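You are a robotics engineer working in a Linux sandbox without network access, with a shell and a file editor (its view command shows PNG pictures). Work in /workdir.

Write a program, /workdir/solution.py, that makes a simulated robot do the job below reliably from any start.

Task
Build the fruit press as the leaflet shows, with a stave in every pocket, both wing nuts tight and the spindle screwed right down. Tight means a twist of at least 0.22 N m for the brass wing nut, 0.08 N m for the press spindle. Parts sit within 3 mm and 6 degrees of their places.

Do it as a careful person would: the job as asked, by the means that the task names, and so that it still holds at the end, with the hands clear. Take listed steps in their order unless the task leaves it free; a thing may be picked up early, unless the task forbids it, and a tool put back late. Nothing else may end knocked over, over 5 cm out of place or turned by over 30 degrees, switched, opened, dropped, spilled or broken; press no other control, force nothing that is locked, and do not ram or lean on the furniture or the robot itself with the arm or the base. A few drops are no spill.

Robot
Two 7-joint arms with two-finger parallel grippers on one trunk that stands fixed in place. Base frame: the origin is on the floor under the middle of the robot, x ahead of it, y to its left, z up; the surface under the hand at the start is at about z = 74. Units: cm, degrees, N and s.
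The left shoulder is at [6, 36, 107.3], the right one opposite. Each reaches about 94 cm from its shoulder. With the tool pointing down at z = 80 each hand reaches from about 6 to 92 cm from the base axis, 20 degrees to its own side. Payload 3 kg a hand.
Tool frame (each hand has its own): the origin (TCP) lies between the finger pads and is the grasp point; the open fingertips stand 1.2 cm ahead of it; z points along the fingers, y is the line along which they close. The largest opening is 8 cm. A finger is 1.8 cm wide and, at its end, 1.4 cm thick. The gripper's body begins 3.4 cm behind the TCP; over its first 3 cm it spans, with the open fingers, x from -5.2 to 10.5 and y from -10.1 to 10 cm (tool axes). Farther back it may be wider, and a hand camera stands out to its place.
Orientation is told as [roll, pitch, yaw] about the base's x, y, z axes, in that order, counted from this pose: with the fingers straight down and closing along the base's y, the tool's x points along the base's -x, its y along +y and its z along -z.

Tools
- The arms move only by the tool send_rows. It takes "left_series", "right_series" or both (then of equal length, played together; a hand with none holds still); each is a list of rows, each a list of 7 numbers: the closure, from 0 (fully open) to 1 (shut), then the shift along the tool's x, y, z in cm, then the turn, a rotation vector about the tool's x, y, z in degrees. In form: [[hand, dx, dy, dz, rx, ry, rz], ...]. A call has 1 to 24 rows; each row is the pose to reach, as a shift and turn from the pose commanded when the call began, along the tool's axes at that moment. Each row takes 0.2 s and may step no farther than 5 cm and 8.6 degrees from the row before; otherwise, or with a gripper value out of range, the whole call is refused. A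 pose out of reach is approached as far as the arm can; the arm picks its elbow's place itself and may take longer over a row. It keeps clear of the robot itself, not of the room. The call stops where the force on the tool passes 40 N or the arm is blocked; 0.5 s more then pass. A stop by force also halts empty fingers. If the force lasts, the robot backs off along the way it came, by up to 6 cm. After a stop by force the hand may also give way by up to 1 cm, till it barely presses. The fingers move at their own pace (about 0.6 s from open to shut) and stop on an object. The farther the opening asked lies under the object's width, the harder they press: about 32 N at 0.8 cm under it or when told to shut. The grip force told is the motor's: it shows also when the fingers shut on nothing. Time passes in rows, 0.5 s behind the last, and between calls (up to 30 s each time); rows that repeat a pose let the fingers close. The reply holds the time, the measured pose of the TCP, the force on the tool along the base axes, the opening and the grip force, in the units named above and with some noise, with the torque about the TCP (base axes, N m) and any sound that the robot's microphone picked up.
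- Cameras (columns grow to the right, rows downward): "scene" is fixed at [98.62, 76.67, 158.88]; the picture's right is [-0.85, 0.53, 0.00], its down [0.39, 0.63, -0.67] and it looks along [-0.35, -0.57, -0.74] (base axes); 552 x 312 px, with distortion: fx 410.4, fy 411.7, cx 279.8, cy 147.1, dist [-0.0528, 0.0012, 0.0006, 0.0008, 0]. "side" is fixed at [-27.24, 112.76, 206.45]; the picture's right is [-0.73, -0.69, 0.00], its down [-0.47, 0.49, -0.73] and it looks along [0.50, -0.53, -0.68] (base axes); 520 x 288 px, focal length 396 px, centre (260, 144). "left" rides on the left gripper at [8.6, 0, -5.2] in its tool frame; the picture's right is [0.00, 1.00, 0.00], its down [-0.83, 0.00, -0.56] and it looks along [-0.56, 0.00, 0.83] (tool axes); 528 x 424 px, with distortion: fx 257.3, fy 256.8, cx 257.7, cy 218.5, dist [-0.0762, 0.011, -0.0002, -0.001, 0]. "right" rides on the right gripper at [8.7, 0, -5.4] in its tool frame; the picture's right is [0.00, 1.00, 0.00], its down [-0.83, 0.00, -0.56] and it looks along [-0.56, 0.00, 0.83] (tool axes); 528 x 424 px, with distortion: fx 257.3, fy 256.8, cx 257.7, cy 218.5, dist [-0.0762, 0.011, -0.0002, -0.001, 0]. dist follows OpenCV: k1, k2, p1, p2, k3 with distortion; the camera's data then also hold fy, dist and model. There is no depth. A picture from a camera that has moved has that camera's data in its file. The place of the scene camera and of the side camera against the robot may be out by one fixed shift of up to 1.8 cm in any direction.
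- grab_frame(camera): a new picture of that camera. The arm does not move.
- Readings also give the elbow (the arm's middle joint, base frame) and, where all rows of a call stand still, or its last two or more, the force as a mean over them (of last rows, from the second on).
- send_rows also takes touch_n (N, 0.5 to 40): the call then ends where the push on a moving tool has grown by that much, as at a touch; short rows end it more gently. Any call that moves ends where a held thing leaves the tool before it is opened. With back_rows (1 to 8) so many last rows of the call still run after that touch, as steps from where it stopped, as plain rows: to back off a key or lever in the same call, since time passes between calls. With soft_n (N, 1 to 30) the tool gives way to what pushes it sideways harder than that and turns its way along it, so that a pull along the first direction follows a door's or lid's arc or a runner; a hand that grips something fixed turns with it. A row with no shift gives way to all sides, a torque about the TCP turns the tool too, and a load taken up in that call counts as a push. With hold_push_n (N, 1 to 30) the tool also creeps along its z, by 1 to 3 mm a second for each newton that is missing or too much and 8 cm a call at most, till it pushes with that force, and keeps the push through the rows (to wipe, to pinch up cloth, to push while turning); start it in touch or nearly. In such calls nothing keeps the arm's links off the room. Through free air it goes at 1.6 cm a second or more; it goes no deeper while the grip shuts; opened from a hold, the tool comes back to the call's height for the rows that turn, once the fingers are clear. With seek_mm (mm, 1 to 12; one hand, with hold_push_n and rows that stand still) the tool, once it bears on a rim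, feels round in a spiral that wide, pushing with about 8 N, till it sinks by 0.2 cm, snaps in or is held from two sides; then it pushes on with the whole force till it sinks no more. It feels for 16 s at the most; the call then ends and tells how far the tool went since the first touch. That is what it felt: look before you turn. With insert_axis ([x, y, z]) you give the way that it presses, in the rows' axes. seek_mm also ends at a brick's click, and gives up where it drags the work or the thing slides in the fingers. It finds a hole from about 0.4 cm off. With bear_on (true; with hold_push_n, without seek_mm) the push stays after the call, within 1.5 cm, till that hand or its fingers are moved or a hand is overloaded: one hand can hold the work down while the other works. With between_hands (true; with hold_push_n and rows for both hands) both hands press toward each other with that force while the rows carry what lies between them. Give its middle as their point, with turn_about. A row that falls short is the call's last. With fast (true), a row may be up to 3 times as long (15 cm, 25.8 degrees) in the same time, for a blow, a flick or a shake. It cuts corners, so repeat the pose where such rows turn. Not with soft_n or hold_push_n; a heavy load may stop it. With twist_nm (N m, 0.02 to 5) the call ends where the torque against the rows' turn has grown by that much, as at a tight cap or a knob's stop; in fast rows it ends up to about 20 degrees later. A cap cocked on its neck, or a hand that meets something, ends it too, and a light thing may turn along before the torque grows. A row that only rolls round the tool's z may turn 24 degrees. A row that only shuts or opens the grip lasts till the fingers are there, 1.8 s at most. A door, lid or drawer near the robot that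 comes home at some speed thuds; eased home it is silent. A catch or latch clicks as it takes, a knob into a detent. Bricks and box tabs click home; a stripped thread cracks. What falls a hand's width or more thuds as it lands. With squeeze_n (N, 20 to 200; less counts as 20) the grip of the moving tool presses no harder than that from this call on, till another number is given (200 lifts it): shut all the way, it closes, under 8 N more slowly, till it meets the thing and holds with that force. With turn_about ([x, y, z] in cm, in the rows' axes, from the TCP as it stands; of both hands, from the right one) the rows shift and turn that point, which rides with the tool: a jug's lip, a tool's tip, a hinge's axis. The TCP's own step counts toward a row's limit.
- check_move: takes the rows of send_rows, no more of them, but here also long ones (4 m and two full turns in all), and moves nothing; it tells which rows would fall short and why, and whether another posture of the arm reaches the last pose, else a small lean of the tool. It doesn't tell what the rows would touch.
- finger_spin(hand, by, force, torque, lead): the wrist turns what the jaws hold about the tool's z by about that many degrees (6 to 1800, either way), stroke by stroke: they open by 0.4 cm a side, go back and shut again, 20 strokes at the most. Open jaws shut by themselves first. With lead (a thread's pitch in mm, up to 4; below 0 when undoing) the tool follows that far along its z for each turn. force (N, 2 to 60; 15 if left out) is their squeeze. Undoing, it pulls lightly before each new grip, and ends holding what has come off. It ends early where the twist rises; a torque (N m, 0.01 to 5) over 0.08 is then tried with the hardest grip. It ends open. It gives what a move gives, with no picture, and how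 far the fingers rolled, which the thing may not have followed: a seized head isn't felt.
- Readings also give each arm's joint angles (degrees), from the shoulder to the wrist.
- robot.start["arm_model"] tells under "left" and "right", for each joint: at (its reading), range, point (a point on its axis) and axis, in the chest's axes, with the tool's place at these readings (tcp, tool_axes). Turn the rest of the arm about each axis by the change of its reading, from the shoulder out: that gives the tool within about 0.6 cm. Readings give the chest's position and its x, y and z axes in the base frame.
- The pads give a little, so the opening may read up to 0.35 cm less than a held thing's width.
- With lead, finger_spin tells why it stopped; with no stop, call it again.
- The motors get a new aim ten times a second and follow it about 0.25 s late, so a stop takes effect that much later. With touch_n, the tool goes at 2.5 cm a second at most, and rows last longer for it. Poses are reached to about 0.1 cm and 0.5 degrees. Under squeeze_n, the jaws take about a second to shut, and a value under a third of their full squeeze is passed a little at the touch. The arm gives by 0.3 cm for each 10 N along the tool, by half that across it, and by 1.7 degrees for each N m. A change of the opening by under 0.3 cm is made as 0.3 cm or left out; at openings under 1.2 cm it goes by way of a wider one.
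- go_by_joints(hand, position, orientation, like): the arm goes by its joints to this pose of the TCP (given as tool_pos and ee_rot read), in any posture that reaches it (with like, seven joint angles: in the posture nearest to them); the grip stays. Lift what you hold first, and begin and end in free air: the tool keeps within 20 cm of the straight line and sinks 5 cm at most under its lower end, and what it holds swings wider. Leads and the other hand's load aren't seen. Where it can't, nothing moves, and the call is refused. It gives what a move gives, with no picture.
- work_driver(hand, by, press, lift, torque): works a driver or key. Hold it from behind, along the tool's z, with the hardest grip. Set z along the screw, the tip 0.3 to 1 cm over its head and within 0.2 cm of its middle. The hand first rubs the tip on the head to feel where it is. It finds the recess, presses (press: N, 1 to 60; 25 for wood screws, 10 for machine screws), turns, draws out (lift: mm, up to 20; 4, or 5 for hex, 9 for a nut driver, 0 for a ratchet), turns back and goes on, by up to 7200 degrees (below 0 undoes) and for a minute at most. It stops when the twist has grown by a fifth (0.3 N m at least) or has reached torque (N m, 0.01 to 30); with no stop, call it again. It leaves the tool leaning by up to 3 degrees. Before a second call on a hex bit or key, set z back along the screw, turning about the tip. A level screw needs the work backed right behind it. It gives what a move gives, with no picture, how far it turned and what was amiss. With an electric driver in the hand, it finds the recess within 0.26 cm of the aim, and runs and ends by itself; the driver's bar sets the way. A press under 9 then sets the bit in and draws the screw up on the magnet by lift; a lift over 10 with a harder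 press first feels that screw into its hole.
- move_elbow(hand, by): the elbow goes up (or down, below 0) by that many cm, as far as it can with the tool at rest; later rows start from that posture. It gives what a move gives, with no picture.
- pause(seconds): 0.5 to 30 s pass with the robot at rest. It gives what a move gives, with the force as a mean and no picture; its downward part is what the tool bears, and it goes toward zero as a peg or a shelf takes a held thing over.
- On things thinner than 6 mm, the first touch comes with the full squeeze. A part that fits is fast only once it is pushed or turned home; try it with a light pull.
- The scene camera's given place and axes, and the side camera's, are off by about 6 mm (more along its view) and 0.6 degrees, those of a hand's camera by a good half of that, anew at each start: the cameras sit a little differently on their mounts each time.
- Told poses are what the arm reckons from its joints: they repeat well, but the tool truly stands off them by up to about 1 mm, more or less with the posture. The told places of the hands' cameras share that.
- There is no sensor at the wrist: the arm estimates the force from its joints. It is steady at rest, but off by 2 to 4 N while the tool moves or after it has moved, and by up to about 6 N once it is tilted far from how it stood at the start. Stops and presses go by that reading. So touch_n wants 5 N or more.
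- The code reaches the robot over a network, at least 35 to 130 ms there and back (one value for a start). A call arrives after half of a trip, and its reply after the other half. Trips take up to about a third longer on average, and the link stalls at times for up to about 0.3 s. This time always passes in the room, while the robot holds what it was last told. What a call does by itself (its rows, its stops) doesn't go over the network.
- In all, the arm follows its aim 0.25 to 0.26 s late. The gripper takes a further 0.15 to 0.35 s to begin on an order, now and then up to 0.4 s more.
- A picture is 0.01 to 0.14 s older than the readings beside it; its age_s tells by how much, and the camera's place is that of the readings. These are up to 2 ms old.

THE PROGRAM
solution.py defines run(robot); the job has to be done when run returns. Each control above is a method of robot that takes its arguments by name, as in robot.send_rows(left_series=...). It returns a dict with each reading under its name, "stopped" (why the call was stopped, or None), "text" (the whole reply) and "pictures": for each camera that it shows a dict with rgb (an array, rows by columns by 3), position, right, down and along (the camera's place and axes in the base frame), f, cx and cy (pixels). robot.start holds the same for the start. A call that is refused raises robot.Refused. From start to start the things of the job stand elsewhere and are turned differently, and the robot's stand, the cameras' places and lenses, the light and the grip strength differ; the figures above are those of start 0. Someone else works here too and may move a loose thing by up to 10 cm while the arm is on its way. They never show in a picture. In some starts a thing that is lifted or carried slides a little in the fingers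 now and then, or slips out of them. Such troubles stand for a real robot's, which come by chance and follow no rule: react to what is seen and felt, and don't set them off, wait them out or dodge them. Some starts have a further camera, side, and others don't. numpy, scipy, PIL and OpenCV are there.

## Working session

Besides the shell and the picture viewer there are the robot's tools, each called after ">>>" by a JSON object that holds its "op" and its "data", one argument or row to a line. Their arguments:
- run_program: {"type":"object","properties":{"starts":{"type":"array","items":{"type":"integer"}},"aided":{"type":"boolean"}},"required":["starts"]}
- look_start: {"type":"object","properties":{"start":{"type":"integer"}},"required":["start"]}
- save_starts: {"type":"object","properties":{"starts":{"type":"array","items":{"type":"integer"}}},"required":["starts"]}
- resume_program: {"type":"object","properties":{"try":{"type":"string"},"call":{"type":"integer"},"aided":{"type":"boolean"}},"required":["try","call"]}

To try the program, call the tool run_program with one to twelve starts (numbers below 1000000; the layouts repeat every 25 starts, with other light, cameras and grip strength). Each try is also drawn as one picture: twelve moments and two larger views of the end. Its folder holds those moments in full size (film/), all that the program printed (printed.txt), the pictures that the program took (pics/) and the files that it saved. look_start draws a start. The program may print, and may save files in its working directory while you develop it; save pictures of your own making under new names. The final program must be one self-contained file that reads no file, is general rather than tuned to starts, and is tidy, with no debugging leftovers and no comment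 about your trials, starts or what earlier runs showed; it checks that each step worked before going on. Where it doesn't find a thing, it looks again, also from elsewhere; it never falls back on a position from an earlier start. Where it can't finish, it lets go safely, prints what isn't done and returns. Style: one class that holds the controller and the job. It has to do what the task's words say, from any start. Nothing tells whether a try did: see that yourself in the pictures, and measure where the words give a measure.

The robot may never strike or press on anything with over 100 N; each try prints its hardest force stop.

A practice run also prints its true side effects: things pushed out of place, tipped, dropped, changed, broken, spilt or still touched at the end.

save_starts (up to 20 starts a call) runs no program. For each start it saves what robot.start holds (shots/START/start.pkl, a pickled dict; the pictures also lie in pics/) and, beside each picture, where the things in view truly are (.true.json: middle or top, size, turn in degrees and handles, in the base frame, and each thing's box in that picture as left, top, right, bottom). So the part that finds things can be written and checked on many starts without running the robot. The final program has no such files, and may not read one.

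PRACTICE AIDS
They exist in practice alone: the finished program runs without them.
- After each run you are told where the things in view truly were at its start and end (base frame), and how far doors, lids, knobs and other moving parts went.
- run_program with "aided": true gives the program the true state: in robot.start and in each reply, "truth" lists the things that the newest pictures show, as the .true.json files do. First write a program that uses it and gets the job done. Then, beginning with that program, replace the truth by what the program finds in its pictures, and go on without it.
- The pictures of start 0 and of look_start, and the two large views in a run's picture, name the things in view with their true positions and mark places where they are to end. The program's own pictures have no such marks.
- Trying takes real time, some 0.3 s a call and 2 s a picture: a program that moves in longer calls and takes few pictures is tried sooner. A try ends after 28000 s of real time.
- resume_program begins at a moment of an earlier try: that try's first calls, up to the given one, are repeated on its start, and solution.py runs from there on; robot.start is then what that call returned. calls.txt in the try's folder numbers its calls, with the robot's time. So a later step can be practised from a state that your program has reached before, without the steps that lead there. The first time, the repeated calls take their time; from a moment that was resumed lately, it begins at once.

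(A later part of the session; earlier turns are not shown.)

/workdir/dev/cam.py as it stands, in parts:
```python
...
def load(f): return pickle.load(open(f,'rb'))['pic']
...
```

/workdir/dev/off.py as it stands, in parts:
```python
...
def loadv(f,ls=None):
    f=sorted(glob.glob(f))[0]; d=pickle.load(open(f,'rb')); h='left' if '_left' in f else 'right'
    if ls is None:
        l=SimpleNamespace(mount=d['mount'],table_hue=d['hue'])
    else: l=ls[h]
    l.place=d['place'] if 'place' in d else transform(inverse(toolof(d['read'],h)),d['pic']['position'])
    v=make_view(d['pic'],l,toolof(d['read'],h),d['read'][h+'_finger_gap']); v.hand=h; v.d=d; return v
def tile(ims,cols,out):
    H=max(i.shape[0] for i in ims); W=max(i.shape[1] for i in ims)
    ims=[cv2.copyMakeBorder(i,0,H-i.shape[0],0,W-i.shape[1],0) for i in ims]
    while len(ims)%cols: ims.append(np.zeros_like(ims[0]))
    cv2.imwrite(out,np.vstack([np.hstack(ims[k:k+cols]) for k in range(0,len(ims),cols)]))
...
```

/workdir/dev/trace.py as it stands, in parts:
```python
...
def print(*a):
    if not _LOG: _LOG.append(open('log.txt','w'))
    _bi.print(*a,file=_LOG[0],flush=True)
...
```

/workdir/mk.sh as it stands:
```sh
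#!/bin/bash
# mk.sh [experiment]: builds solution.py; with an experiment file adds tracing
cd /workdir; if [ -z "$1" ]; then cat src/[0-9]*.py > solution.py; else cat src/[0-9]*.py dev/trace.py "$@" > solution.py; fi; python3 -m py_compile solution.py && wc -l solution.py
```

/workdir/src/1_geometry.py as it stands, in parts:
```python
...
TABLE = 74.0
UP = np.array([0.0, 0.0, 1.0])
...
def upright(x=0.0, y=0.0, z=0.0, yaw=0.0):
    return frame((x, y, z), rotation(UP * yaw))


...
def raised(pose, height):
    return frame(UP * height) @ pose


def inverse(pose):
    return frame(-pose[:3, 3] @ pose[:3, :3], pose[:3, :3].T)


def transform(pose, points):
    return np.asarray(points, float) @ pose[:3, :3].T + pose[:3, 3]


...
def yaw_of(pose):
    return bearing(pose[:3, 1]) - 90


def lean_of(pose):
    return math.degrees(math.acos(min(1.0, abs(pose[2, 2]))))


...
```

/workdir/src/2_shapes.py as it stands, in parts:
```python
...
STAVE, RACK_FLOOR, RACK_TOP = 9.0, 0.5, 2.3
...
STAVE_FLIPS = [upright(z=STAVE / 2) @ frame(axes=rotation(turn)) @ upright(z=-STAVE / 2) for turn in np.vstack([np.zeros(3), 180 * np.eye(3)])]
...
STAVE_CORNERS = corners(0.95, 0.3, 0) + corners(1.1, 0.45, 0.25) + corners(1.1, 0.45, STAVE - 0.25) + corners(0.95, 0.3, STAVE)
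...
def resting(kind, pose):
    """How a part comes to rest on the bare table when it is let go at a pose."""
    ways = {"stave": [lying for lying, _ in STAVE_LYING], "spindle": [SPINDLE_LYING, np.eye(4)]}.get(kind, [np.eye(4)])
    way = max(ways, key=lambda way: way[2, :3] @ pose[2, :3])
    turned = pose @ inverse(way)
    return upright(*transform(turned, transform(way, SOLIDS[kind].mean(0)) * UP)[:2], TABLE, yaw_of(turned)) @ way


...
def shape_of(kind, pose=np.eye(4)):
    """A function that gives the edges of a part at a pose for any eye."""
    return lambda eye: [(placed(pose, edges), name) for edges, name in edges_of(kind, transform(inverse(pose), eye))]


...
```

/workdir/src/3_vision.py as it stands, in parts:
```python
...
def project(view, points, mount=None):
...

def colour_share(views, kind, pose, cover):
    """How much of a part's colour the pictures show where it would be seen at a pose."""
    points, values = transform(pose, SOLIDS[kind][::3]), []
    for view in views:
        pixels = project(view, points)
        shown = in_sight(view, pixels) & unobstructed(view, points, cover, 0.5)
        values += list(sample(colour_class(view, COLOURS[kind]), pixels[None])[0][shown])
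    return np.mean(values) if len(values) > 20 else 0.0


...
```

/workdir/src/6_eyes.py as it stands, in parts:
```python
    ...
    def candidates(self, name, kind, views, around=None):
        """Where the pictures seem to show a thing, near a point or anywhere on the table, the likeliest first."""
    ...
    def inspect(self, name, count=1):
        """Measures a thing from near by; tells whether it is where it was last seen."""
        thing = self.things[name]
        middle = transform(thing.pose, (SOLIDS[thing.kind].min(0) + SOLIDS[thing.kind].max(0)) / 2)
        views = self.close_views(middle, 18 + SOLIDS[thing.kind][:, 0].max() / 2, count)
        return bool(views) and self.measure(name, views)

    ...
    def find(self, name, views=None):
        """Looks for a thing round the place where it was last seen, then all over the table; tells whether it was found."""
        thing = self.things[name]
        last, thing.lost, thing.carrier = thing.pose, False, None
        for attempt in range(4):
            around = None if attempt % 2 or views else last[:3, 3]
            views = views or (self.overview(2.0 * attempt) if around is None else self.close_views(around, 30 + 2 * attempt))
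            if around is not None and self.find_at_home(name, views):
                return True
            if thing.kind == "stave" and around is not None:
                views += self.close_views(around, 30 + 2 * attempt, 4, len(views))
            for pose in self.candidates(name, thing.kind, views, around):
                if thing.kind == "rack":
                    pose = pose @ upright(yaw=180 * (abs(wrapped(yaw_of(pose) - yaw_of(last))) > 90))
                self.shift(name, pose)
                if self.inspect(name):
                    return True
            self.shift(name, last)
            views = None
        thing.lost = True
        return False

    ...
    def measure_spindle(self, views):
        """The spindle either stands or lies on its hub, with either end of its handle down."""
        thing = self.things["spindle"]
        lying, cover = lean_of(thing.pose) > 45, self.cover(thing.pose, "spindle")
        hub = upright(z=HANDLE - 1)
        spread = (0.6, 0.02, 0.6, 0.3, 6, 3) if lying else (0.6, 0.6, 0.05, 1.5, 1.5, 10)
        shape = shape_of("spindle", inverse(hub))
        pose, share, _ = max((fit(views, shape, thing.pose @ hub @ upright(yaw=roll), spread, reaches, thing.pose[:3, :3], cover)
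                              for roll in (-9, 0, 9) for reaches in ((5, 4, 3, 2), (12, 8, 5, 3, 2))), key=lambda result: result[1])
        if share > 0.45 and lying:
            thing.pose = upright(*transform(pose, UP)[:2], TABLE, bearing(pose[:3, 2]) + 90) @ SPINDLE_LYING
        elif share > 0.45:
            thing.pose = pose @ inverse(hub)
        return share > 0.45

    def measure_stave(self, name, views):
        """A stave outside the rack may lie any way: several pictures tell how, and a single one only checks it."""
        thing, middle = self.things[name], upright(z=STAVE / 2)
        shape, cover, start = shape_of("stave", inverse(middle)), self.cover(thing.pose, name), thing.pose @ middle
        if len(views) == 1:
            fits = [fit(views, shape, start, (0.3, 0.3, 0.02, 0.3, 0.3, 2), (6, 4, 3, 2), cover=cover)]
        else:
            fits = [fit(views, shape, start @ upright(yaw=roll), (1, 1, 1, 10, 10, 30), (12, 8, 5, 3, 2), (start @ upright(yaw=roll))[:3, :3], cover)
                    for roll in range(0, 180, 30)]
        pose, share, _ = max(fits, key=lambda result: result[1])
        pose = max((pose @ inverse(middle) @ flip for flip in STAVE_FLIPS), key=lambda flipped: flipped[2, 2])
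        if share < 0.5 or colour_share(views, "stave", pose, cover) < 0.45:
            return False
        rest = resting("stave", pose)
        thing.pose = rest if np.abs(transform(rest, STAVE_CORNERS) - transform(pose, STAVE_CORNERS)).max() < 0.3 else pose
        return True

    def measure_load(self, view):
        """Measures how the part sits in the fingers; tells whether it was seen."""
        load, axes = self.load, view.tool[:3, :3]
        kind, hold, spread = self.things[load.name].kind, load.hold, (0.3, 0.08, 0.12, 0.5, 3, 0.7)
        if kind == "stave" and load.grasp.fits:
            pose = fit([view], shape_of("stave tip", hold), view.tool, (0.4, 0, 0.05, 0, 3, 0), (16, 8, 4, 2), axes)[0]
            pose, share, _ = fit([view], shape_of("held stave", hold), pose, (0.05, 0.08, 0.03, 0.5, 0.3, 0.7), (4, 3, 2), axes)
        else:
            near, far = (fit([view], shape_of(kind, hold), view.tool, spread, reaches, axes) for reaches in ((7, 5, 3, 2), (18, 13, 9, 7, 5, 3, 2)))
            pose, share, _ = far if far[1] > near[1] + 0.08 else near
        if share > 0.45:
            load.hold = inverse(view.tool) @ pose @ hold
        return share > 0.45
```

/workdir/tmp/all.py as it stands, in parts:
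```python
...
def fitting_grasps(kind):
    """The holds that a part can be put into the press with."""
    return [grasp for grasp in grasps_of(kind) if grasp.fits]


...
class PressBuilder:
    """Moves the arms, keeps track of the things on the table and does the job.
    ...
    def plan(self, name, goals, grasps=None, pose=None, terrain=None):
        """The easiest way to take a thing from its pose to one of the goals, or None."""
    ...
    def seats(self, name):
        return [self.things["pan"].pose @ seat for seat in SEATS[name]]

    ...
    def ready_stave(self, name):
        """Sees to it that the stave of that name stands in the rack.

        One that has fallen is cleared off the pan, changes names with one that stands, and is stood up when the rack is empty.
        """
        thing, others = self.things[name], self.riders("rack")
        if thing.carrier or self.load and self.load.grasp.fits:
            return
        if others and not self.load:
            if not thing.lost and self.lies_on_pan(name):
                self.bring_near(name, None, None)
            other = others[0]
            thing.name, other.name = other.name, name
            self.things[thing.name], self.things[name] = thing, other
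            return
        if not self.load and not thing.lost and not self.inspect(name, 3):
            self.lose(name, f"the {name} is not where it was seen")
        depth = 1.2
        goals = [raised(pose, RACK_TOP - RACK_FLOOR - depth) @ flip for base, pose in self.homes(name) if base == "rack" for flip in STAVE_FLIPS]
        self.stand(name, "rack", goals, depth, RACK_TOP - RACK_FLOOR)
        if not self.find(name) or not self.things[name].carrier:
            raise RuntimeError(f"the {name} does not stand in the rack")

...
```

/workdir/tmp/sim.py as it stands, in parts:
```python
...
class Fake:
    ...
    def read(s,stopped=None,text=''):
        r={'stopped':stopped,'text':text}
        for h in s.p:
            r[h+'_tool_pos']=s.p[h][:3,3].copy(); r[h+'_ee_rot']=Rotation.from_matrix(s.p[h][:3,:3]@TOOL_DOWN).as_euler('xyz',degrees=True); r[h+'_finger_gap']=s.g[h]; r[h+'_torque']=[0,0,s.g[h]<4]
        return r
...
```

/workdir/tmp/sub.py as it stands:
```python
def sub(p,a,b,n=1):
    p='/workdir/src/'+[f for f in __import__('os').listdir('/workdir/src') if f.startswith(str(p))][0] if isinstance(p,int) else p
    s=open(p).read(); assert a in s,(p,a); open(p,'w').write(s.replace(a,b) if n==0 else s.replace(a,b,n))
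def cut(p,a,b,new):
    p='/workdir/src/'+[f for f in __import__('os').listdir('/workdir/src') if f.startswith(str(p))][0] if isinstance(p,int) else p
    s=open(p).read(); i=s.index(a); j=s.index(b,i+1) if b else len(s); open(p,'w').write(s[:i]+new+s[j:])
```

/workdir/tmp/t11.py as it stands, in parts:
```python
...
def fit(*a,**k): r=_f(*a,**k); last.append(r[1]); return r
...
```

```bash
cd /workdir && cat tmp/t11.py; echo ------; cat dev/trace.py; echo ------; cat dev/x4.py; echo -----; cat dev/x6.py; echo ----; cat tmp/sub.py; cat dev/off.py; cat tmp/mv.py
```

```text
exec(open('dev/off.py').read())
ims=[]; _f=fit; last=[]
def fit(*a,**k): r=_f(*a,**k); last.append(r[1]); return r
for r in sorted(glob.glob('runs/035_start*')):
    for l in open(r+'/log.txt'):
        if not l.startswith('CASE stave'): continue
        _,name,row,a,z=l.split(); name=name.replace('_',' '); V=[loadv(f'{r}/v{k:03d}*') for k in range(int(a),int(z)+1)]; d=V[0].d
        b=PressBuilder.__new__(PressBuilder); b.things=d['things']; b.load=None; b.front=d['front']; th=b.things[name]; th.lost=False; around=th.pose[:3,3].copy(); p0=th.pose
        tr={t['name']:t for v in V for t in v.d['truth'] if 'stave' in t['name']}; TR=[t for v in V for t in v.d['truth'] if 'stave' in t['name'] and all(np.linalg.norm(transform(k.pose,UP*4.5)-t['centre'])>1 for k in b.known(name) if k.kind=='stave')]
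        TR=list({tuple(np.round(t['centre'],0)):t for t in TR}.values())
        t0=time.time(); out=f"{r[14:]} {name} truth {len(TR)}"
        if b.find_at_home(name,V[:2]): out+=f" HOME {th.carrier} err {min(np.linalg.norm(transform(th.pose,UP*4.5)-t['centre']) for t in TR):.2f}"; print(out); continue
        for pose in b.candidates(name,'stave',V,around):
            th.pose=pose; last.clear(); ok=b.measure(name,V); c=transform(th.pose,UP*4.5); t=min(TR,key=lambda t:np.linalg.norm(c-t['centre'])) if TR else {'centre':0,'tilt':0}
            out+=f" | {int(ok)} s{max(last):.2f} e0 {np.linalg.norm(transform(pose,UP*4.5)-t['centre']):.1f} e {np.linalg.norm(c-t['centre']):.2f} z{c[2]-74:.2f} l{lean_of(th.pose):.0f}/{t['tilt']:.0f}"
        print(out,f'{time.time()-t0:.0f}s',[np.round(np.array(t['centre'])-around,0).tolist() for t in TR] if ' 1 s' not in out else '')
------

# ======== dev only: tracing
import pickle as _pk, time as _time, traceback as _tb
np.set_printoptions(precision=2,suppress=True,linewidth=170)
def _x(p): return None if p is None else np.r_[p[:3,3],yaw_of(p),lean_of(p)].round(2)
_N=[0]; _C=[0]
import builtins as _bi
_LOG=[]
def print(*a):
    if not _LOG: _LOG.append(open('log.txt','w'))
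    _bi.print(*a,file=_LOG[0],flush=True)
class _Rob:
    def __init__(s,r): s._r=r; s.start=r.start; s.Refused=r.Refused; s.pic=None; s.truth=None; s.drop=None; s.last=r.start
    def __getattr__(s,n):
        f=getattr(s._r,n)
        def g(**k):
            if n=='send_rows' and s.drop is not None:
                key=[x for x in k if x.endswith('_series')][0]; rows=k[key]
                if rows[0][0]==1 and any(abs(v)>1e-6 for v in rows[-1][1:4]):
                    if len(rows)>s.drop:
                        w=s.last[key.replace('series','finger_gap')]
                        k[key]=[[1-(w+.5)/8 if i>=s.drop-1 else 1]+r[1:] for i,r in enumerate(rows[:s.drop+2])]; s.drop=None
                        f(**k); o=f(**{key:[[1,0,0,0,0,0,0]]}); _C[0]+=2; print('   INJECTED DROP')
                        o['stopped']='x'; o['text']='the held thing left the tool'; s.last=o; return o
                    s.drop-=len(rows)
            o=f(**k); _C[0]+=1; s.last=o
            if n=='grab_frame': s.pic=o['pictures'][k['camera']]; s.truth=o.get('truth')
            ex=[x for x in o['text'].split('\n') if not x.startswith(('left_','right_','clock','chest','left joints','right joints','stops so far'))]
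            if n not in('grab_frame','check_move') and ex and not('touch_n' in k and len(ex)==1 and 'as much as was asked' in ex[0]): print('      !!',_C[0],n,[e[:260] for e in ex])
            return o
        return g
def _wrap(name,fmt):
    f=getattr(PressBuilder,name,None)
    if f is None: return
    def g(s,*a,**k):
        r=f(s,*a,**k); print(fmt(s,r,*a,**k)); return r
    setattr(PressBuilder,name,g)
_look=PressBuilder.look
def _lk(s,hand):
    v=_look(s,hand); _N[0]+=1
    _pk.dump({'pic':s.robot.pic,'read':{k:x for k,x in s.reading.items() if k!='pictures'},'truth':s.robot.truth,'mount':s.lens[hand].mount,'place':s.lens[hand].place,'hue':s.lens[hand].table_hue,'things':s.things,'load':s.load,'front':s.front},open(f'v{_N[0]:03d}_{hand}.pkl','wb'))
    return v
PressBuilder.look=_lk
_fit=fit
def fit(*a,**k):
    r=_fit(*a,**k); print(f'     v{_N[0]} fit share {r[1]:.2f} moved',r[0][:3,3]-a[2][:3,3],rotvec(r[0]@inverse(a[2])),'' if r[2] is None else r[2]); return r
def _st(s,h): l=s.reading; return f"c{_C[0]} t{l['clock']} {h[0]} {_x(s.tool(h))} F{l.get(h+'_mean force',l[h+'_contact_force'])} M{l[h+'_torque']} gap {l[h+'_finger_gap']}"
_wrap('lower',lambda s,r,h,p,*a,**k:f"    lower left {r:.2f} err {s.tool(h)[:2,3]-p[:2,3]} {rotvec(s.tool(h)@inverse(p))} "+_st(s,h)+(' stop' if s.reading['stopped'] else ''))
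_wrap('take',lambda s,r,n,p:f"  took {n} cost {p.cost:.1f} at {_x(s.things[n].pose)} "+_st(s,p.hand))
_wrap('measure_load',lambda s,r,v:f"    hold {s.load.hold[:3,3]} {rotvec(s.load.hold@frame(axes=TOOL_DOWN))}")
_wrap('fit_pan',lambda s,r,*a:f"    pan {r} {_x(s.things['pan'].pose)}")
def _save(b,tag): _pk.dump({k:v for k,v in b.__dict__.items() if k not in('robot','reading')},open(f'state_{tag}.pkl','wb')); print('== STATE',tag,'after call',_C[0])
def _truth(b,w=''):
    for t in b.robot.grab_frame(camera='scene').get('truth') or []:
        if w in t['name']: print('   T',t['name'],t['centre'],t['yaw'],t['tilt'],t['foot_top_z'])
def _load(robot,path):
    b=PressBuilder.__new__(PressBuilder); b.robot=_Rob(robot); b.reading=robot.start; b.__dict__.update(_pk.load(open(path,'rb')))
    for t in b.things.values():
        if not hasattr(t,'carrier'): t.carrier='pan' if t.fitted else 'rack' if t.kind=='stave' else None
    return b
_wrap('roll',lambda s,r,h,a,*x,**k:f"    roll {a:.0f} -> {wrist_of(h,s.tool(h))[1]:.0f} "+_st(s,h)+(' STOP' if r else ''))
_att=PressBuilder.attempt
def _attempt(s,step,*a):
    print('=====',step.__name__,a,'c',_C[0],'t',s.reading['clock'],'v',_N[0])
    r=_att(s,step,*a); _save(s,step.__name__+''.join(a).replace(' ','')); return r
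PressBuilder.attempt=_attempt
def _end():
    _LOG[0].flush()
    L=open('log.txt').read().split('\n')
    for l in L:
        if l.startswith(('Trouble','Not done','The press','Traceback')): _bi.print(l[:150])
------
def run(robot):
    try: PressBuilder(_Rob(robot)).build()
    except Exception: print(_tb.format_exc())
    _end()
-----
def run(robot):
    b=PressBuilder(_Rob(robot)); rg=np.random.default_rng(int(robot.start['pictures']['left']['rgb'].sum())%100000)
    def drop(name,row):
        b.robot.drop=row
        try: (b.fasten if 'nut' in name else b.fit_part)(name)
        except RuntimeError as e: print('dropped',name,row,e)
        b.robot.drop=None
        if b.load or not b.things[name].lost: return
        n=_N[0]; b.close_views(b.things[name].pose[:3,3],30,4); print('CASE',name.replace(' ','_'),row,n+1,_N[0])
    try:
        b.attempt(b.survey); b.attempt(b.prepare_pan)
        for k in range(1,13):
            if k in (1,6,12): drop(f'stave {k}',int(rg.integers(6,14)))
            else:
                try: b.fit_part(f'stave {k}')
                except RuntimeError as e:
                    print('Trouble',e)
                    if b.load: break
        if not b.load:
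            b.overview()
            for n in ('first nut','second nut'):
                if b.plan(n,b.seats(n),fitting_grasps('nut')): drop(n,int(rg.integers(6,13)))
    except Exception: print(_tb.format_exc())
    _end()
----
def sub(p,a,b,n=1):
    p='/workdir/src/'+[f for f in __import__('os').listdir('/workdir/src') if f.startswith(str(p))][0] if isinstance(p,int) else p
    s=open(p).read(); assert a in s,(p,a); open(p,'w').write(s.replace(a,b) if n==0 else s.replace(a,b,n))
def cut(p,a,b,new):
    p='/workdir/src/'+[f for f in __import__('os').listdir('/workdir/src') if f.startswith(str(p))][0] if isinstance(p,int) else p
    s=open(p).read(); i=s.index(a); j=s.index(b,i+1) if b else len(s); open(p,'w').write(s[:i]+new+s[j:])
# offline helpers
import glob,pickle,json,sys,time
import os
_src=''.join(open(_f).read() for _f in sorted(glob.glob('/workdir/src/[0-9]*.py'))); _fn=f'/workdir/tmp/all.py'; open(_fn,'w').write(_src); exec(compile(_src,_fn,'exec'))
np.set_printoptions(precision=3,suppress=True,linewidth=170)
def toolof(r,h): return frame(r[h+'_tool_pos'],Rotation.from_euler('xyz',r[h+'_ee_rot'],degrees=True).as_matrix()@TOOL_DOWN)
def lenses(): return {h:SimpleNamespace(mount=np.zeros(6),table_hue=np.zeros(2)) for h in ('left','right')}
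def loadv(f,ls=None):
    f=sorted(glob.glob(f))[0]; d=pickle.load(open(f,'rb')); h='left' if '_left' in f else 'right'
    if ls is None:
        l=SimpleNamespace(mount=d['mount'],table_hue=d['hue'])
    else: l=ls[h]
    l.place=d['place'] if 'place' in d else transform(inverse(toolof(d['read'],h)),d['pic']['position'])
    v=make_view(d['pic'],l,toolof(d['read'],h),d['read'][h+'_finger_gap']); v.hand=h; v.d=d; return v
def tile(ims,cols,out):
    H=max(i.shape[0] for i in ims); W=max(i.shape[1] for i in ims)
    ims=[cv2.copyMakeBorder(i,0,H-i.shape[0],0,W-i.shape[1],0) for i in ims]
    while len(ims)%cols: ims.append(np.zeros_like(ims[0]))
    cv2.imwrite(out,np.vstack([np.hstack(ims[k:k+cols]) for k in range(0,len(ims),cols)]))
def draw(v,shape,pose,sc=3,pad=25,hidden=None):
    im=cv2.resize(v.rgb[:,:,::-1].astype(np.uint8),None,fx=sc,fy=sc,interpolation=cv2.INTER_CUBIC); U=[]; eye=camera_pose(v)[:3,3]
    for E,ch in shape(transform(inverse(pose),eye)):
        P=transform(pose,E[:,:3]); px=project(v,P); ok=in_sight(v,px)
        if hidden: ok&=~hidden(P,eye)
        uv=(px+0.5)*sc-0.5; U.append(uv[ok])
        for u,o in zip(uv,ok): cv2.circle(im,(int(round(u[0])),int(round(u[1]))),1,(0,255,0) if o else (255,0,0),-1)
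    U=np.vstack(U)
    if not len(U): return im[:50,:50]
    lo=np.maximum(U.min(0)-pad,0).astype(int); hi=(U.max(0)+pad).astype(int)
    return im[lo[1]:hi[1],lo[0]:hi[0]]
def xyz(p): return np.r_[p[:3,3],yaw_of(p),lean_of(p)].round(2)
# mv.py cols run:n,n,.. run:n,..  tile hand pictures from several runs
import sys,glob,pickle,numpy as np,cv2
exec(open('/workdir/dev/off.py').read())
ims=[]
for a in sys.argv[2:]:
    r,ns=a.split(':')
    for n in ns.split(','):
        f=glob.glob(f'/workdir/runs/{r}/v{int(n):03d}*.pkl')[0]
        im=np.ascontiguousarray(pickle.load(open(f,'rb'))['pic']['rgb'][::-1,::-1,::-1]); cv2.putText(im,r[9:]+' '+f.split('/')[-1][:6],(5,415),0,.7,(0,255,255),2); ims.append(im)
tile(ims,int(sys.argv[1]),'/workdir/tmp/a.png')
```

```bash
cd /workdir && time python3 tmp/t11.py
```

```text
13 stave 1 truth 1 | 1 s0.94 e0 0.5 e 0.25 z0.63 l89/90 | 1 s0.95 e0 2.4 e 0.34 z0.74 l89/90 1s 
13 stave 6 truth 3 HOME rack err 0.11
13 stave 12 truth 4 HOME rack err 0.20
14 stave 1 truth 1 HOME rack err 0.01
14 stave 6 truth 2 HOME rack err 0.03
14 stave 12 truth 3 HOME rack err 0.09
15 stave 1 truth 1 | 1 s1.00 e0 0.4 e 0.16 z0.45 l90/90 | 1 s1.00 e0 2.4 e 0.16 z0.45 l90/90 1s 
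15 stave 6 truth 3 | 1 s0.96 e0 0.4 e 0.13 z4.49 l0/0 | 0 s0.28 e0 6.5 e 6.48 z4.25 l0/90 | 0 s0.45 e0 1.7 e 1.75 z4.75 l0/0 2s 
15 stave 12 truth 5 | 1 s0.97 e0 0.3 e 0.08 z1.10 l90/90 | 1 s1.00 e0 0.3 e 0.05 z1.10 l90/90 | 1 s0.90 e0 2.5 e 1.82 z0.45 l90/90 2s 
16 stave 1 truth 1 HOME rack err 0.06
16 stave 6 truth 2 | 1 s0.99 e0 0.3 e 0.07 z4.48 l0/0 | 1 s0.75 e0 1.4 e 0.10 z4.98 l3/0 1s 
16 stave 12 truth 3 HOME rack err 0.07
17 stave 1 truth 1 | 1 s0.98 e0 0.4 e 0.22 z0.61 l90/90 | 1 s0.99 e0 2.4 e 0.20 z0.59 l89/90 2s 
17 stave 6 truth 2 | 1 s0.99 e0 0.4 e 0.17 z0.55 l89/90 | 1 s0.99 e0 0.6 e 0.17 z0.56 l90/90 | 1 s0.99 e0 2.4 e 0.27 z0.66 l90/90 2s 
17 stave 12 truth 3 | 1 s0.97 e0 0.4 e 0.14 z0.52 l89/90 | 1 s0.99 e0 0.6 e 0.18 z0.56 l89/90 | 1 s0.95 e0 0.7 e 0.17 z0.55 l90/90 2s 
18 stave 1 truth 1 | 1 s0.98 e0 0.5 e 0.24 z0.63 l90/90 | 1 s0.98 e0 2.5 e 0.24 z0.63 l90/90 2s 
19 stave 1 truth 1 | 1 s0.80 e0 1.6 e 1.69 z1.10 l90/90 1s 
19 stave 6 truth 2 | 1 s0.98 e0 0.5 e 0.06 z0.45 l90/90 | 1 s0.88 e0 0.4 e 0.34 z0.73 l90/90 | 1 s0.98 e0 2.4 e 0.06 z0.45 l90/90 2s 
19 stave 12 truth 3 | 1 s0.96 e0 0.4 e 0.07 z0.45 l90/90 | 1 s0.98 e0 0.1 e 0.04 z6.71 l1/1 | 1 s0.91 e0 0.5 e 0.35 z0.74 l89/90 2s 
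21 stave 1 truth 1 HOME rack err 0.02
real	0m23.161s
user	0m26.403s
sys	0m0.088s
```

```bash
cd /workdir && cat > tmp/e.py <<'EOF'
exec(open('tmp/sub.py').read())
cut(6,"    def measure_stave(","    def measure_load(",'''    def measure_stave(self, name, views):
        """A stave outside the rack may lie any way: several pictures tell how, and a single one only checks it."""
        thing, middle = self.things[name], upright(z=STAVE / 2)
        shape, cover, pose = shape_of("stave", inverse(middle)), self.cover(thing.pose, name), thing.pose @ middle
        if len(views) > 1:
            for steps in ([upright(yaw=roll) for roll in range(0, 180, 30)], [upright(z=shift) for shift in (0, -1.6, 1.6)]):
                pose = max((fit(views, shape, pose @ step, (1, 1, 1, 10, 10, 30), (12, 8, 5, 3, 2), (pose @ step)[:3, :3], cover)
                            for step in steps), key=lambda result: result[1])[0]
        pose = max((pose @ inverse(middle) @ flip for flip in STAVE_FLIPS), key=lambda flipped: flipped[2, 2])
        level = [raised(rest, height) for rest in (resting("stave", pose), upright(*pose[:2, 3], TABLE, yaw_of(pose))) for height in (0, RACK_TOP)]
        pose = next((rest for rest in level if abs(transform(rest - pose, STAVE_CORNERS)).max() < 0.55), pose)
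        pose, share, _ = fit(views, shape, pose @ middle, (0.3, 0.3, 0, 0, 0, 3), (6, 4, 3, 2), cover=cover)
        if share < 0.5 or colour_share(views, "stave", pose @ inverse(middle), cover) < 0.45:
            return False
        thing.pose = pose @ inverse(middle)
        return True

''')
EOF
python3 tmp/e.py && time python3 tmp/t11.py | grep -v HOME
```

```text
13 stave 1 truth 1 | 1 s0.94 e0 0.5 e 0.09 z0.45 l90/90 | 1 s0.95 e0 2.4 e 0.24 z0.62 l89/90 2s 
15 stave 1 truth 1 | 1 s1.00 e0 0.4 e 0.15 z0.45 l90/90 | 1 s1.00 e0 2.4 e 0.15 z0.45 l90/90 2s 
15 stave 6 truth 3 | 1 s0.96 e0 0.4 e 0.12 z4.50 l0/0 | 0 s0.28 e0 6.5 e 6.48 z4.25 l0/90 | 1 s0.95 e0 1.7 e 0.12 z4.50 l0/0 3s 
15 stave 12 truth 5 | 1 s0.97 e0 0.3 e 0.09 z1.10 l90/90 | 1 s1.00 e0 0.3 e 0.06 z1.10 l90/90 | 1 s1.00 e0 2.5 e 0.19 z0.45 l90/90 3s 
16 stave 6 truth 2 | 1 s0.99 e0 0.3 e 0.07 z4.50 l0/0 | 1 s0.93 e0 1.4 e 0.51 z4.50 l0/0 2s 
17 stave 1 truth 1 | 1 s0.98 e0 0.4 e 0.08 z0.45 l90/90 | 1 s0.99 e0 2.4 e 0.08 z0.45 l90/90 2s 
17 stave 6 truth 2 | 1 s0.99 e0 0.4 e 0.09 z0.45 l90/90 | 1 s0.99 e0 0.6 e 0.08 z0.45 l90/90 | 1 s0.99 e0 2.4 e 0.27 z0.66 l90/90 3s 
17 stave 12 truth 3 | 1 s0.97 e0 0.4 e 0.15 z0.54 l89/90 | 1 s0.99 e0 0.6 e 0.10 z0.45 l90/90 | 1 s0.96 e0 0.7 e 0.10 z0.45 l90/90 3s 
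18 stave 1 truth 1 | 1 s0.98 e0 0.5 e 0.24 z0.63 l90/90 | 1 s0.98 e0 2.5 e 0.24 z0.63 l89/90 2s 
19 stave 1 truth 1 | 1 s0.98 e0 1.6 e 0.02 z1.10 l90/90 1s 
19 stave 6 truth 2 | 1 s0.98 e0 0.5 e 0.06 z0.45 l90/90 | 1 s0.88 e0 0.4 e 0.34 z0.73 l90/90 | 1 s0.98 e0 2.4 e 0.06 z0.45 l90/90 4s 
19 stave 12 truth 3 | 1 s0.96 e0 0.4 e 0.06 z0.45 l90/90 | 1 s0.98 e0 0.1 e 0.11 z6.80 l0/1 | 1 s0.91 e0 0.5 e 0.35 z0.74 l89/90 4s 
real	0m33.494s
user	0m36.671s
sys	0m0.151s
```

```bash
cd /workdir && sed -e 's/l{lean_of(th.pose):.0f}\/{t\[.tilt.\]:.0f}/tz{t["centre"][2]-74:.2f} roll{math.degrees(math.asin(th.pose[2,0])):.0f}/' tmp/t11.py | sed -e "s/t\[\"centre\"\]/t['centre']/" > tmp/t12.py && python3 tmp/t12.py | grep -E "^(13|17|18|19) " | grep -v HOME
```

```text
13 stave 1 truth 1 | 1 s0.94 e0 0.5 e 0.09 z0.45 tz0.40 roll-0 | 1 s0.95 e0 2.4 e 0.24 z0.62 tz0.40 roll-17 2s 
17 stave 1 truth 1 | 1 s0.98 e0 0.4 e 0.08 z0.45 tz0.40 roll-0 | 1 s0.99 e0 2.4 e 0.08 z0.45 tz0.40 roll-0 2s 
17 stave 6 truth 2 | 1 s0.99 e0 0.4 e 0.09 z0.45 tz0.40 roll-0 | 1 s0.99 e0 0.6 e 0.08 z0.45 tz0.40 roll-0 | 1 s0.99 e0 2.4 e 0.27 z0.66 tz0.40 roll-22 4s 
17 stave 12 truth 3 | 1 s0.97 e0 0.4 e 0.15 z0.54 tz0.40 roll-25 | 1 s0.99 e0 0.6 e 0.10 z0.45 tz0.40 roll-0 | 1 s0.96 e0 0.7 e 0.10 z0.45 tz0.40 roll-0 3s 
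18 stave 1 truth 1 | 1 s0.98 e0 0.5 e 0.24 z0.63 tz0.40 roll17 | 1 s0.98 e0 2.5 e 0.24 z0.63 tz0.40 roll17 2s 
19 stave 1 truth 1 | 1 s0.98 e0 1.6 e 0.02 z1.10 tz1.10 roll-90 1s 
19 stave 6 truth 2 | 1 s0.98 e0 0.5 e 0.06 z0.45 tz0.40 roll-0 | 1 s0.88 e0 0.4 e 0.34 z0.73 tz0.40 roll27 | 1 s0.98 e0 2.4 e 0.06 z0.45 tz0.40 roll-0 4s 
19 stave 12 truth 3 | 1 s0.96 e0 0.4 e 0.06 z0.45 tz0.40 roll-0 | 1 s0.98 e0 0.1 e 0.11 z6.80 tz6.70 roll0 | 1 s0.91 e0 0.5 e 0.35 z0.74 tz0.40 roll-27 4s 
```

```bash
cd /workdir && cat > tmp/e.py <<'EOF'
exec(open('tmp/sub.py').read())
cut(6,"    def measure_stave(","    def measure_load(",'''    def measure_stave(self, name, views):
        """A stave outside the rack may lie any way: several pictures tell how, and a single one only checks it."""
        thing, middle = self.things[name], upright(z=STAVE / 2)
        shape, cover, pose = shape_of("stave", inverse(middle)), self.cover(thing.pose, name), thing.pose @ middle
        choices = [thing.pose]
        if len(views) > 1:
            for steps in ([upright(yaw=roll) for roll in range(0, 180, 30)], [upright(z=shift) for shift in (0, -1.6, 1.6)]):
                pose = best_fit(fit(views, shape, pose @ step, (1, 1, 1, 10, 10, 30), (12, 8, 5, 3, 2), (pose @ step)[:3, :3], cover) for step in steps)[0]
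            pose = max((pose @ inverse(middle) @ flip for flip in STAVE_FLIPS), key=lambda flipped: flipped[2, 2])
            level = [resting("stave", pose), resting("stave", pose @ upright(yaw=90)), upright(*pose[:2, 3], TABLE, yaw_of(pose))]
            level += [raised(rest, RACK_TOP) for rest in level]
            choices = [rest for rest in level if abs(transform(rest - pose, [0 * UP, STAVE * UP])).max() < 0.7] or [pose]
        pose, share, _ = best_fit(fit(views, shape, choice @ middle, (0.3, 0.3, 0, 0, 0, 3), (6, 4, 3, 2), cover=cover) for choice in choices)
        if share < 0.5 or colour_share(views, "stave", pose @ inverse(middle), cover) < 0.45:
            return False
        thing.pose = pose @ inverse(middle)
        return True

''')
sub(6,'''        pose, share, _ = max((fit(views, shape, thing.pose @ hub @ upright(yaw=roll), spread, reaches, thing.pose[:3, :3], cover)
                              for roll in (-9, 0, 9) for reaches in ((5, 4, 3, 2), (12, 8, 5, 3, 2))), key=lambda result: result[1])''',
'''        pose, share, _ = best_fit(fit(views, shape, thing.pose @ hub @ upright(yaw=roll), spread, reaches, thing.pose[:3, :3], cover)
                                  for roll in (-9, 0, 9) for reaches in ((5, 4, 3, 2), (12, 8, 5, 3, 2)))''')
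sub(3,'''def colour_share(''','''def best_fit(fits):
    return max(fits, key=lambda result: result[1])


def colour_share(''')
EOF
python3 tmp/e.py && python3 tmp/t12.py | grep -v HOME
```

```text
13 stave 1 truth 1 | 1 s0.94 e0 0.5 e 0.09 z0.45 tz0.40 roll-0 | 1 s0.95 e0 2.4 e 0.09 z0.45 tz0.40 roll-0 2s 
15 stave 1 truth 1 | 1 s1.00 e0 0.4 e 0.15 z0.45 tz0.40 roll-0 | 1 s1.00 e0 2.4 e 0.15 z0.45 tz0.40 roll-0 2s 
15 stave 6 truth 3 | 1 s0.96 e0 0.4 e 0.12 z4.50 tz4.50 roll0 | 0 s0.28 e0 6.5 e 6.48 z4.25 tz0.40 roll0 | 1 s0.95 e0 1.7 e 0.12 z4.50 tz4.50 roll0 3s 
15 stave 12 truth 5 | 1 s0.97 e0 0.3 e 0.09 z1.10 tz1.10 roll-90 | 1 s1.00 e0 0.3 e 0.06 z1.10 tz1.10 roll-90 | 1 s1.00 e0 2.5 e 0.19 z0.45 tz0.40 roll-0 3s 
16 stave 6 truth 2 | 1 s0.99 e0 0.3 e 0.07 z4.50 tz4.50 roll0 | 1 s0.93 e0 1.4 e 0.51 z4.50 tz5.00 roll0 2s 
17 stave 1 truth 1 | 1 s0.98 e0 0.4 e 0.08 z0.45 tz0.40 roll-0 | 1 s0.99 e0 2.4 e 0.08 z0.45 tz0.40 roll-0 3s 
17 stave 6 truth 2 | 1 s0.99 e0 0.4 e 0.09 z0.45 tz0.40 roll-0 | 1 s0.99 e0 0.6 e 0.08 z0.45 tz0.40 roll-0 | 1 s0.99 e0 2.4 e 0.08 z0.45 tz0.40 roll-0 4s 
17 stave 12 truth 3 | 1 s0.97 e0 0.4 e 0.08 z0.45 tz0.40 roll-0 | 1 s0.99 e0 0.6 e 0.10 z0.45 tz0.40 roll-0 | 1 s0.96 e0 0.7 e 0.10 z0.45 tz0.40 roll-0 4s 
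18 stave 1 truth 1 | 1 s0.98 e0 0.5 e 0.09 z0.45 tz0.40 roll-0 | 1 s0.98 e0 2.5 e 0.09 z0.45 tz0.40 roll-0 3s 
19 stave 1 truth 1 | 1 s0.98 e0 1.6 e 0.02 z1.10 tz1.10 roll-90 1s 
19 stave 6 truth 2 | 1 s0.98 e0 0.5 e 0.06 z0.45 tz0.40 roll-0 | 1 s0.89 e0 0.4 e 0.07 z0.45 tz0.40 roll-0 | 1 s0.98 e0 2.4 e 0.06 z0.45 tz0.40 roll-0 4s 
19 stave 12 truth 3 | 1 s0.96 e0 0.4 e 0.06 z0.45 tz0.40 roll-0 | 1 s0.98 e0 0.1 e 0.11 z6.80 tz6.70 roll0 | 1 s0.91 e0 0.5 e 0.08 z0.45 tz0.40 roll-0 4s 
```

```bash
cd /workdir && cat > tmp/e.py <<'EOF'
exec(open('tmp/sub.py').read())
sub(6,"                if self.inspect(name):\n","                if self.inspect(name, 3 if thing.kind == \"stave\" else 1):\n")
sub(8,'''        if thing.carrier or self.load and self.load.grasp.fits:
            return
''','''        stands = not thing.lost and lean_of(thing.pose) < 5 and self.plan(name, self.seats(name), fitting_grasps("stave"))
        if self.load.grasp.fits if self.load else thing.carrier or stands:
            return
''')
sub(8,'''        """Sees to it that the stave of that name stands in the rack.

        One that has fallen is cleared''','''        """Sees to it that the stave of that name stands upright.

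        One that lies is cleared''')
EOF
python3 tmp/e.py; grep -h "CASE.*nut" runs/035_start*/log.txt -H
```

```text
runs/035_start13/log.txt:CASE first_nut 7 78 81
runs/035_start13/log.txt:CASE second_nut 8 83 86
runs/035_start14/log.txt:CASE first_nut 7 81 84
runs/035_start14/log.txt:CASE second_nut 7 86 89
runs/035_start15/log.txt:CASE first_nut 10 77 80
runs/035_start15/log.txt:CASE second_nut 7 82 85
runs/035_start16/log.txt:CASE first_nut 11 68 71
runs/035_start16/log.txt:CASE second_nut 9 73 76
runs/035_start17/log.txt:CASE first_nut 12 76 79
runs/035_start17/log.txt:CASE second_nut 8 81 84
runs/035_start19/log.txt:CASE first_nut 10 78 81
runs/035_start19/log.txt:CASE second_nut 7 83 86
runs/035_start21/log.txt:CASE first_nut 6 58 61
runs/035_start21/log.txt:CASE second_nut 6 63 66
```

```bash
cd /workdir && cat > tmp/t13.py <<'EOF'
exec(open('dev/off.py').read())
ims=[]
for r in sorted(glob.glob('runs/035_start*')):
    for l in open(r+'/log.txt'):
        if not (l.startswith('CASE') and 'nut' in l): continue
        _,name,row,a,z=l.split(); name=name.replace('_',' '); V=[loadv(f'{r}/v{k:03d}*') for k in range(int(a),int(z)+1)]; d=V[0].d
        b=PressBuilder.__new__(PressBuilder); b.things=d['things']; b.load=None; b.front=d['front']; th=b.things[name]; th.lost=False; around=th.pose[:3,3].copy()
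        out=f"{r[14:]} {name} row {row}"; c=b.candidates(name,'nut',V,around)
        for pose in c[:2]:
            th.pose=pose; p,s,_=fit(V,shape_of('nut'),pose,(1,1,0,0,0,8),(12,8,5,3,2,1.5),cover=b.cover(pose,name)); out+=f" | d{np.linalg.norm(pose[:2,3]-around[:2]):.1f} s{s:.2f}"
        print(out)
        row_=[]
        for v in V[:2]:
            u=project(v,transform(c[0],UP)[None])[0].astype(int); im=cv2.copyMakeBorder(v.rgb[:,:,::-1].astype(np.uint8),40,40,40,40,0)[u[1]:u[1]+80,u[0]:u[0]+80][::-1,::-1]
            im=cv2.resize(im,(200,200),interpolation=cv2.INTER_CUBIC); cv2.putText(im,r[14:]+name[0],(3,15),0,.5,(0,255,255),1); ims.append(im)
tile(ims,8,'tmp/a.png')
EOF
python3 tmp/t13.py
```

```text
13 first nut row 7 | d7.4 s0.86 | d10.0 s0.24
13 second nut row 8 | d1.8 s0.83 | d9.4 s0.86
14 first nut row 7 | d0.0 s0.85 | d4.4 s0.25
14 second nut row 7 | d6.1 s0.88 | d0.2 s0.89
15 first nut row 10 | d3.4 s0.28 | d14.0 s0.26
15 second nut row 7 | d14.1 s0.17 | d2.0 s0.80
16 first nut row 11 | d2.8 s0.74 | d11.2 s0.21
16 second nut row 9 | d12.0 s0.80 | d3.4 s0.30
17 first nut row 12 | d2.4 s0.69 | d10.5 s0.25
17 second nut row 8 | d2.0 s0.79 | d12.1 s0.81
19 first nut row 10 | d3.3 s0.29 | d4.1 s0.27
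19 second nut row 7 | d0.3 s0.80 | d10.3 s0.20
21 first nut row 6 | d0.0 s0.85 | d9.3 s0.21
21 second nut row 6 | d0.0 s0.85 | d10.6 s0.96
```

View /workdir/tmp/a.png

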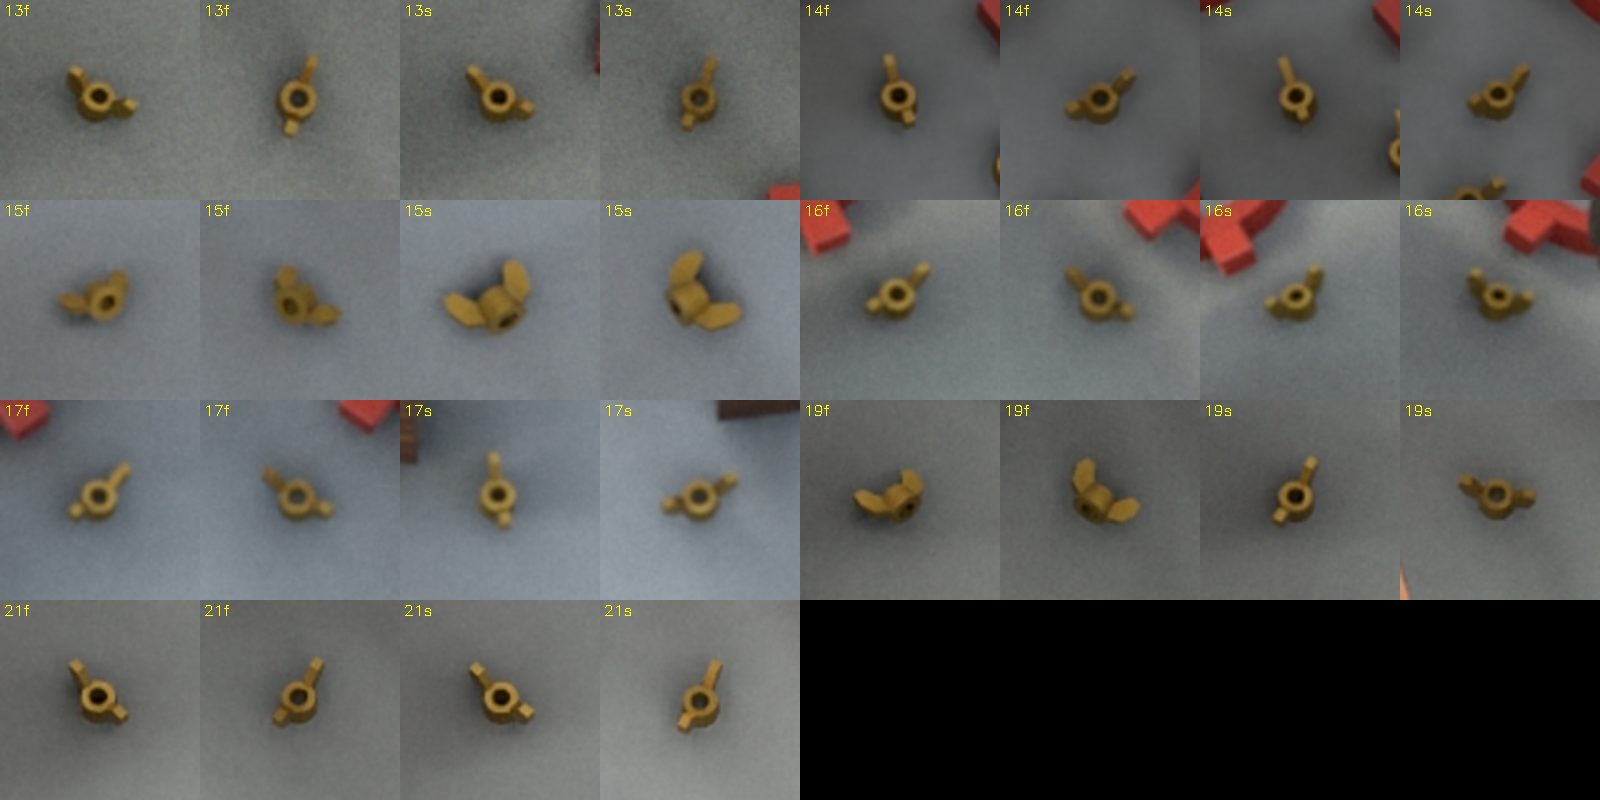

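```bash
cd /workdir && timeout 500 python3 tmp/sim.py 13 2>&1 | tail -5; ./mk.sh dev/x4.py
```

```text
13 13s c335 pan l/5 [-4. -2.] 15 pan None/0 [0. 0.] 0 spindl:r0/2.6 >(71,-35) spindl:r40/1.1 drain:r18/6.0 >(70,-27) drain:r0/1.8 hoop:r0/1.9 plate:l32/3.8 >(74,61) plate:l0/1.8 beam:r0/0.1 first :r0/1.4 second:r0/2.6 spindl:r0/0.0 | ['The press is built.'] []
1742 solution.py
```

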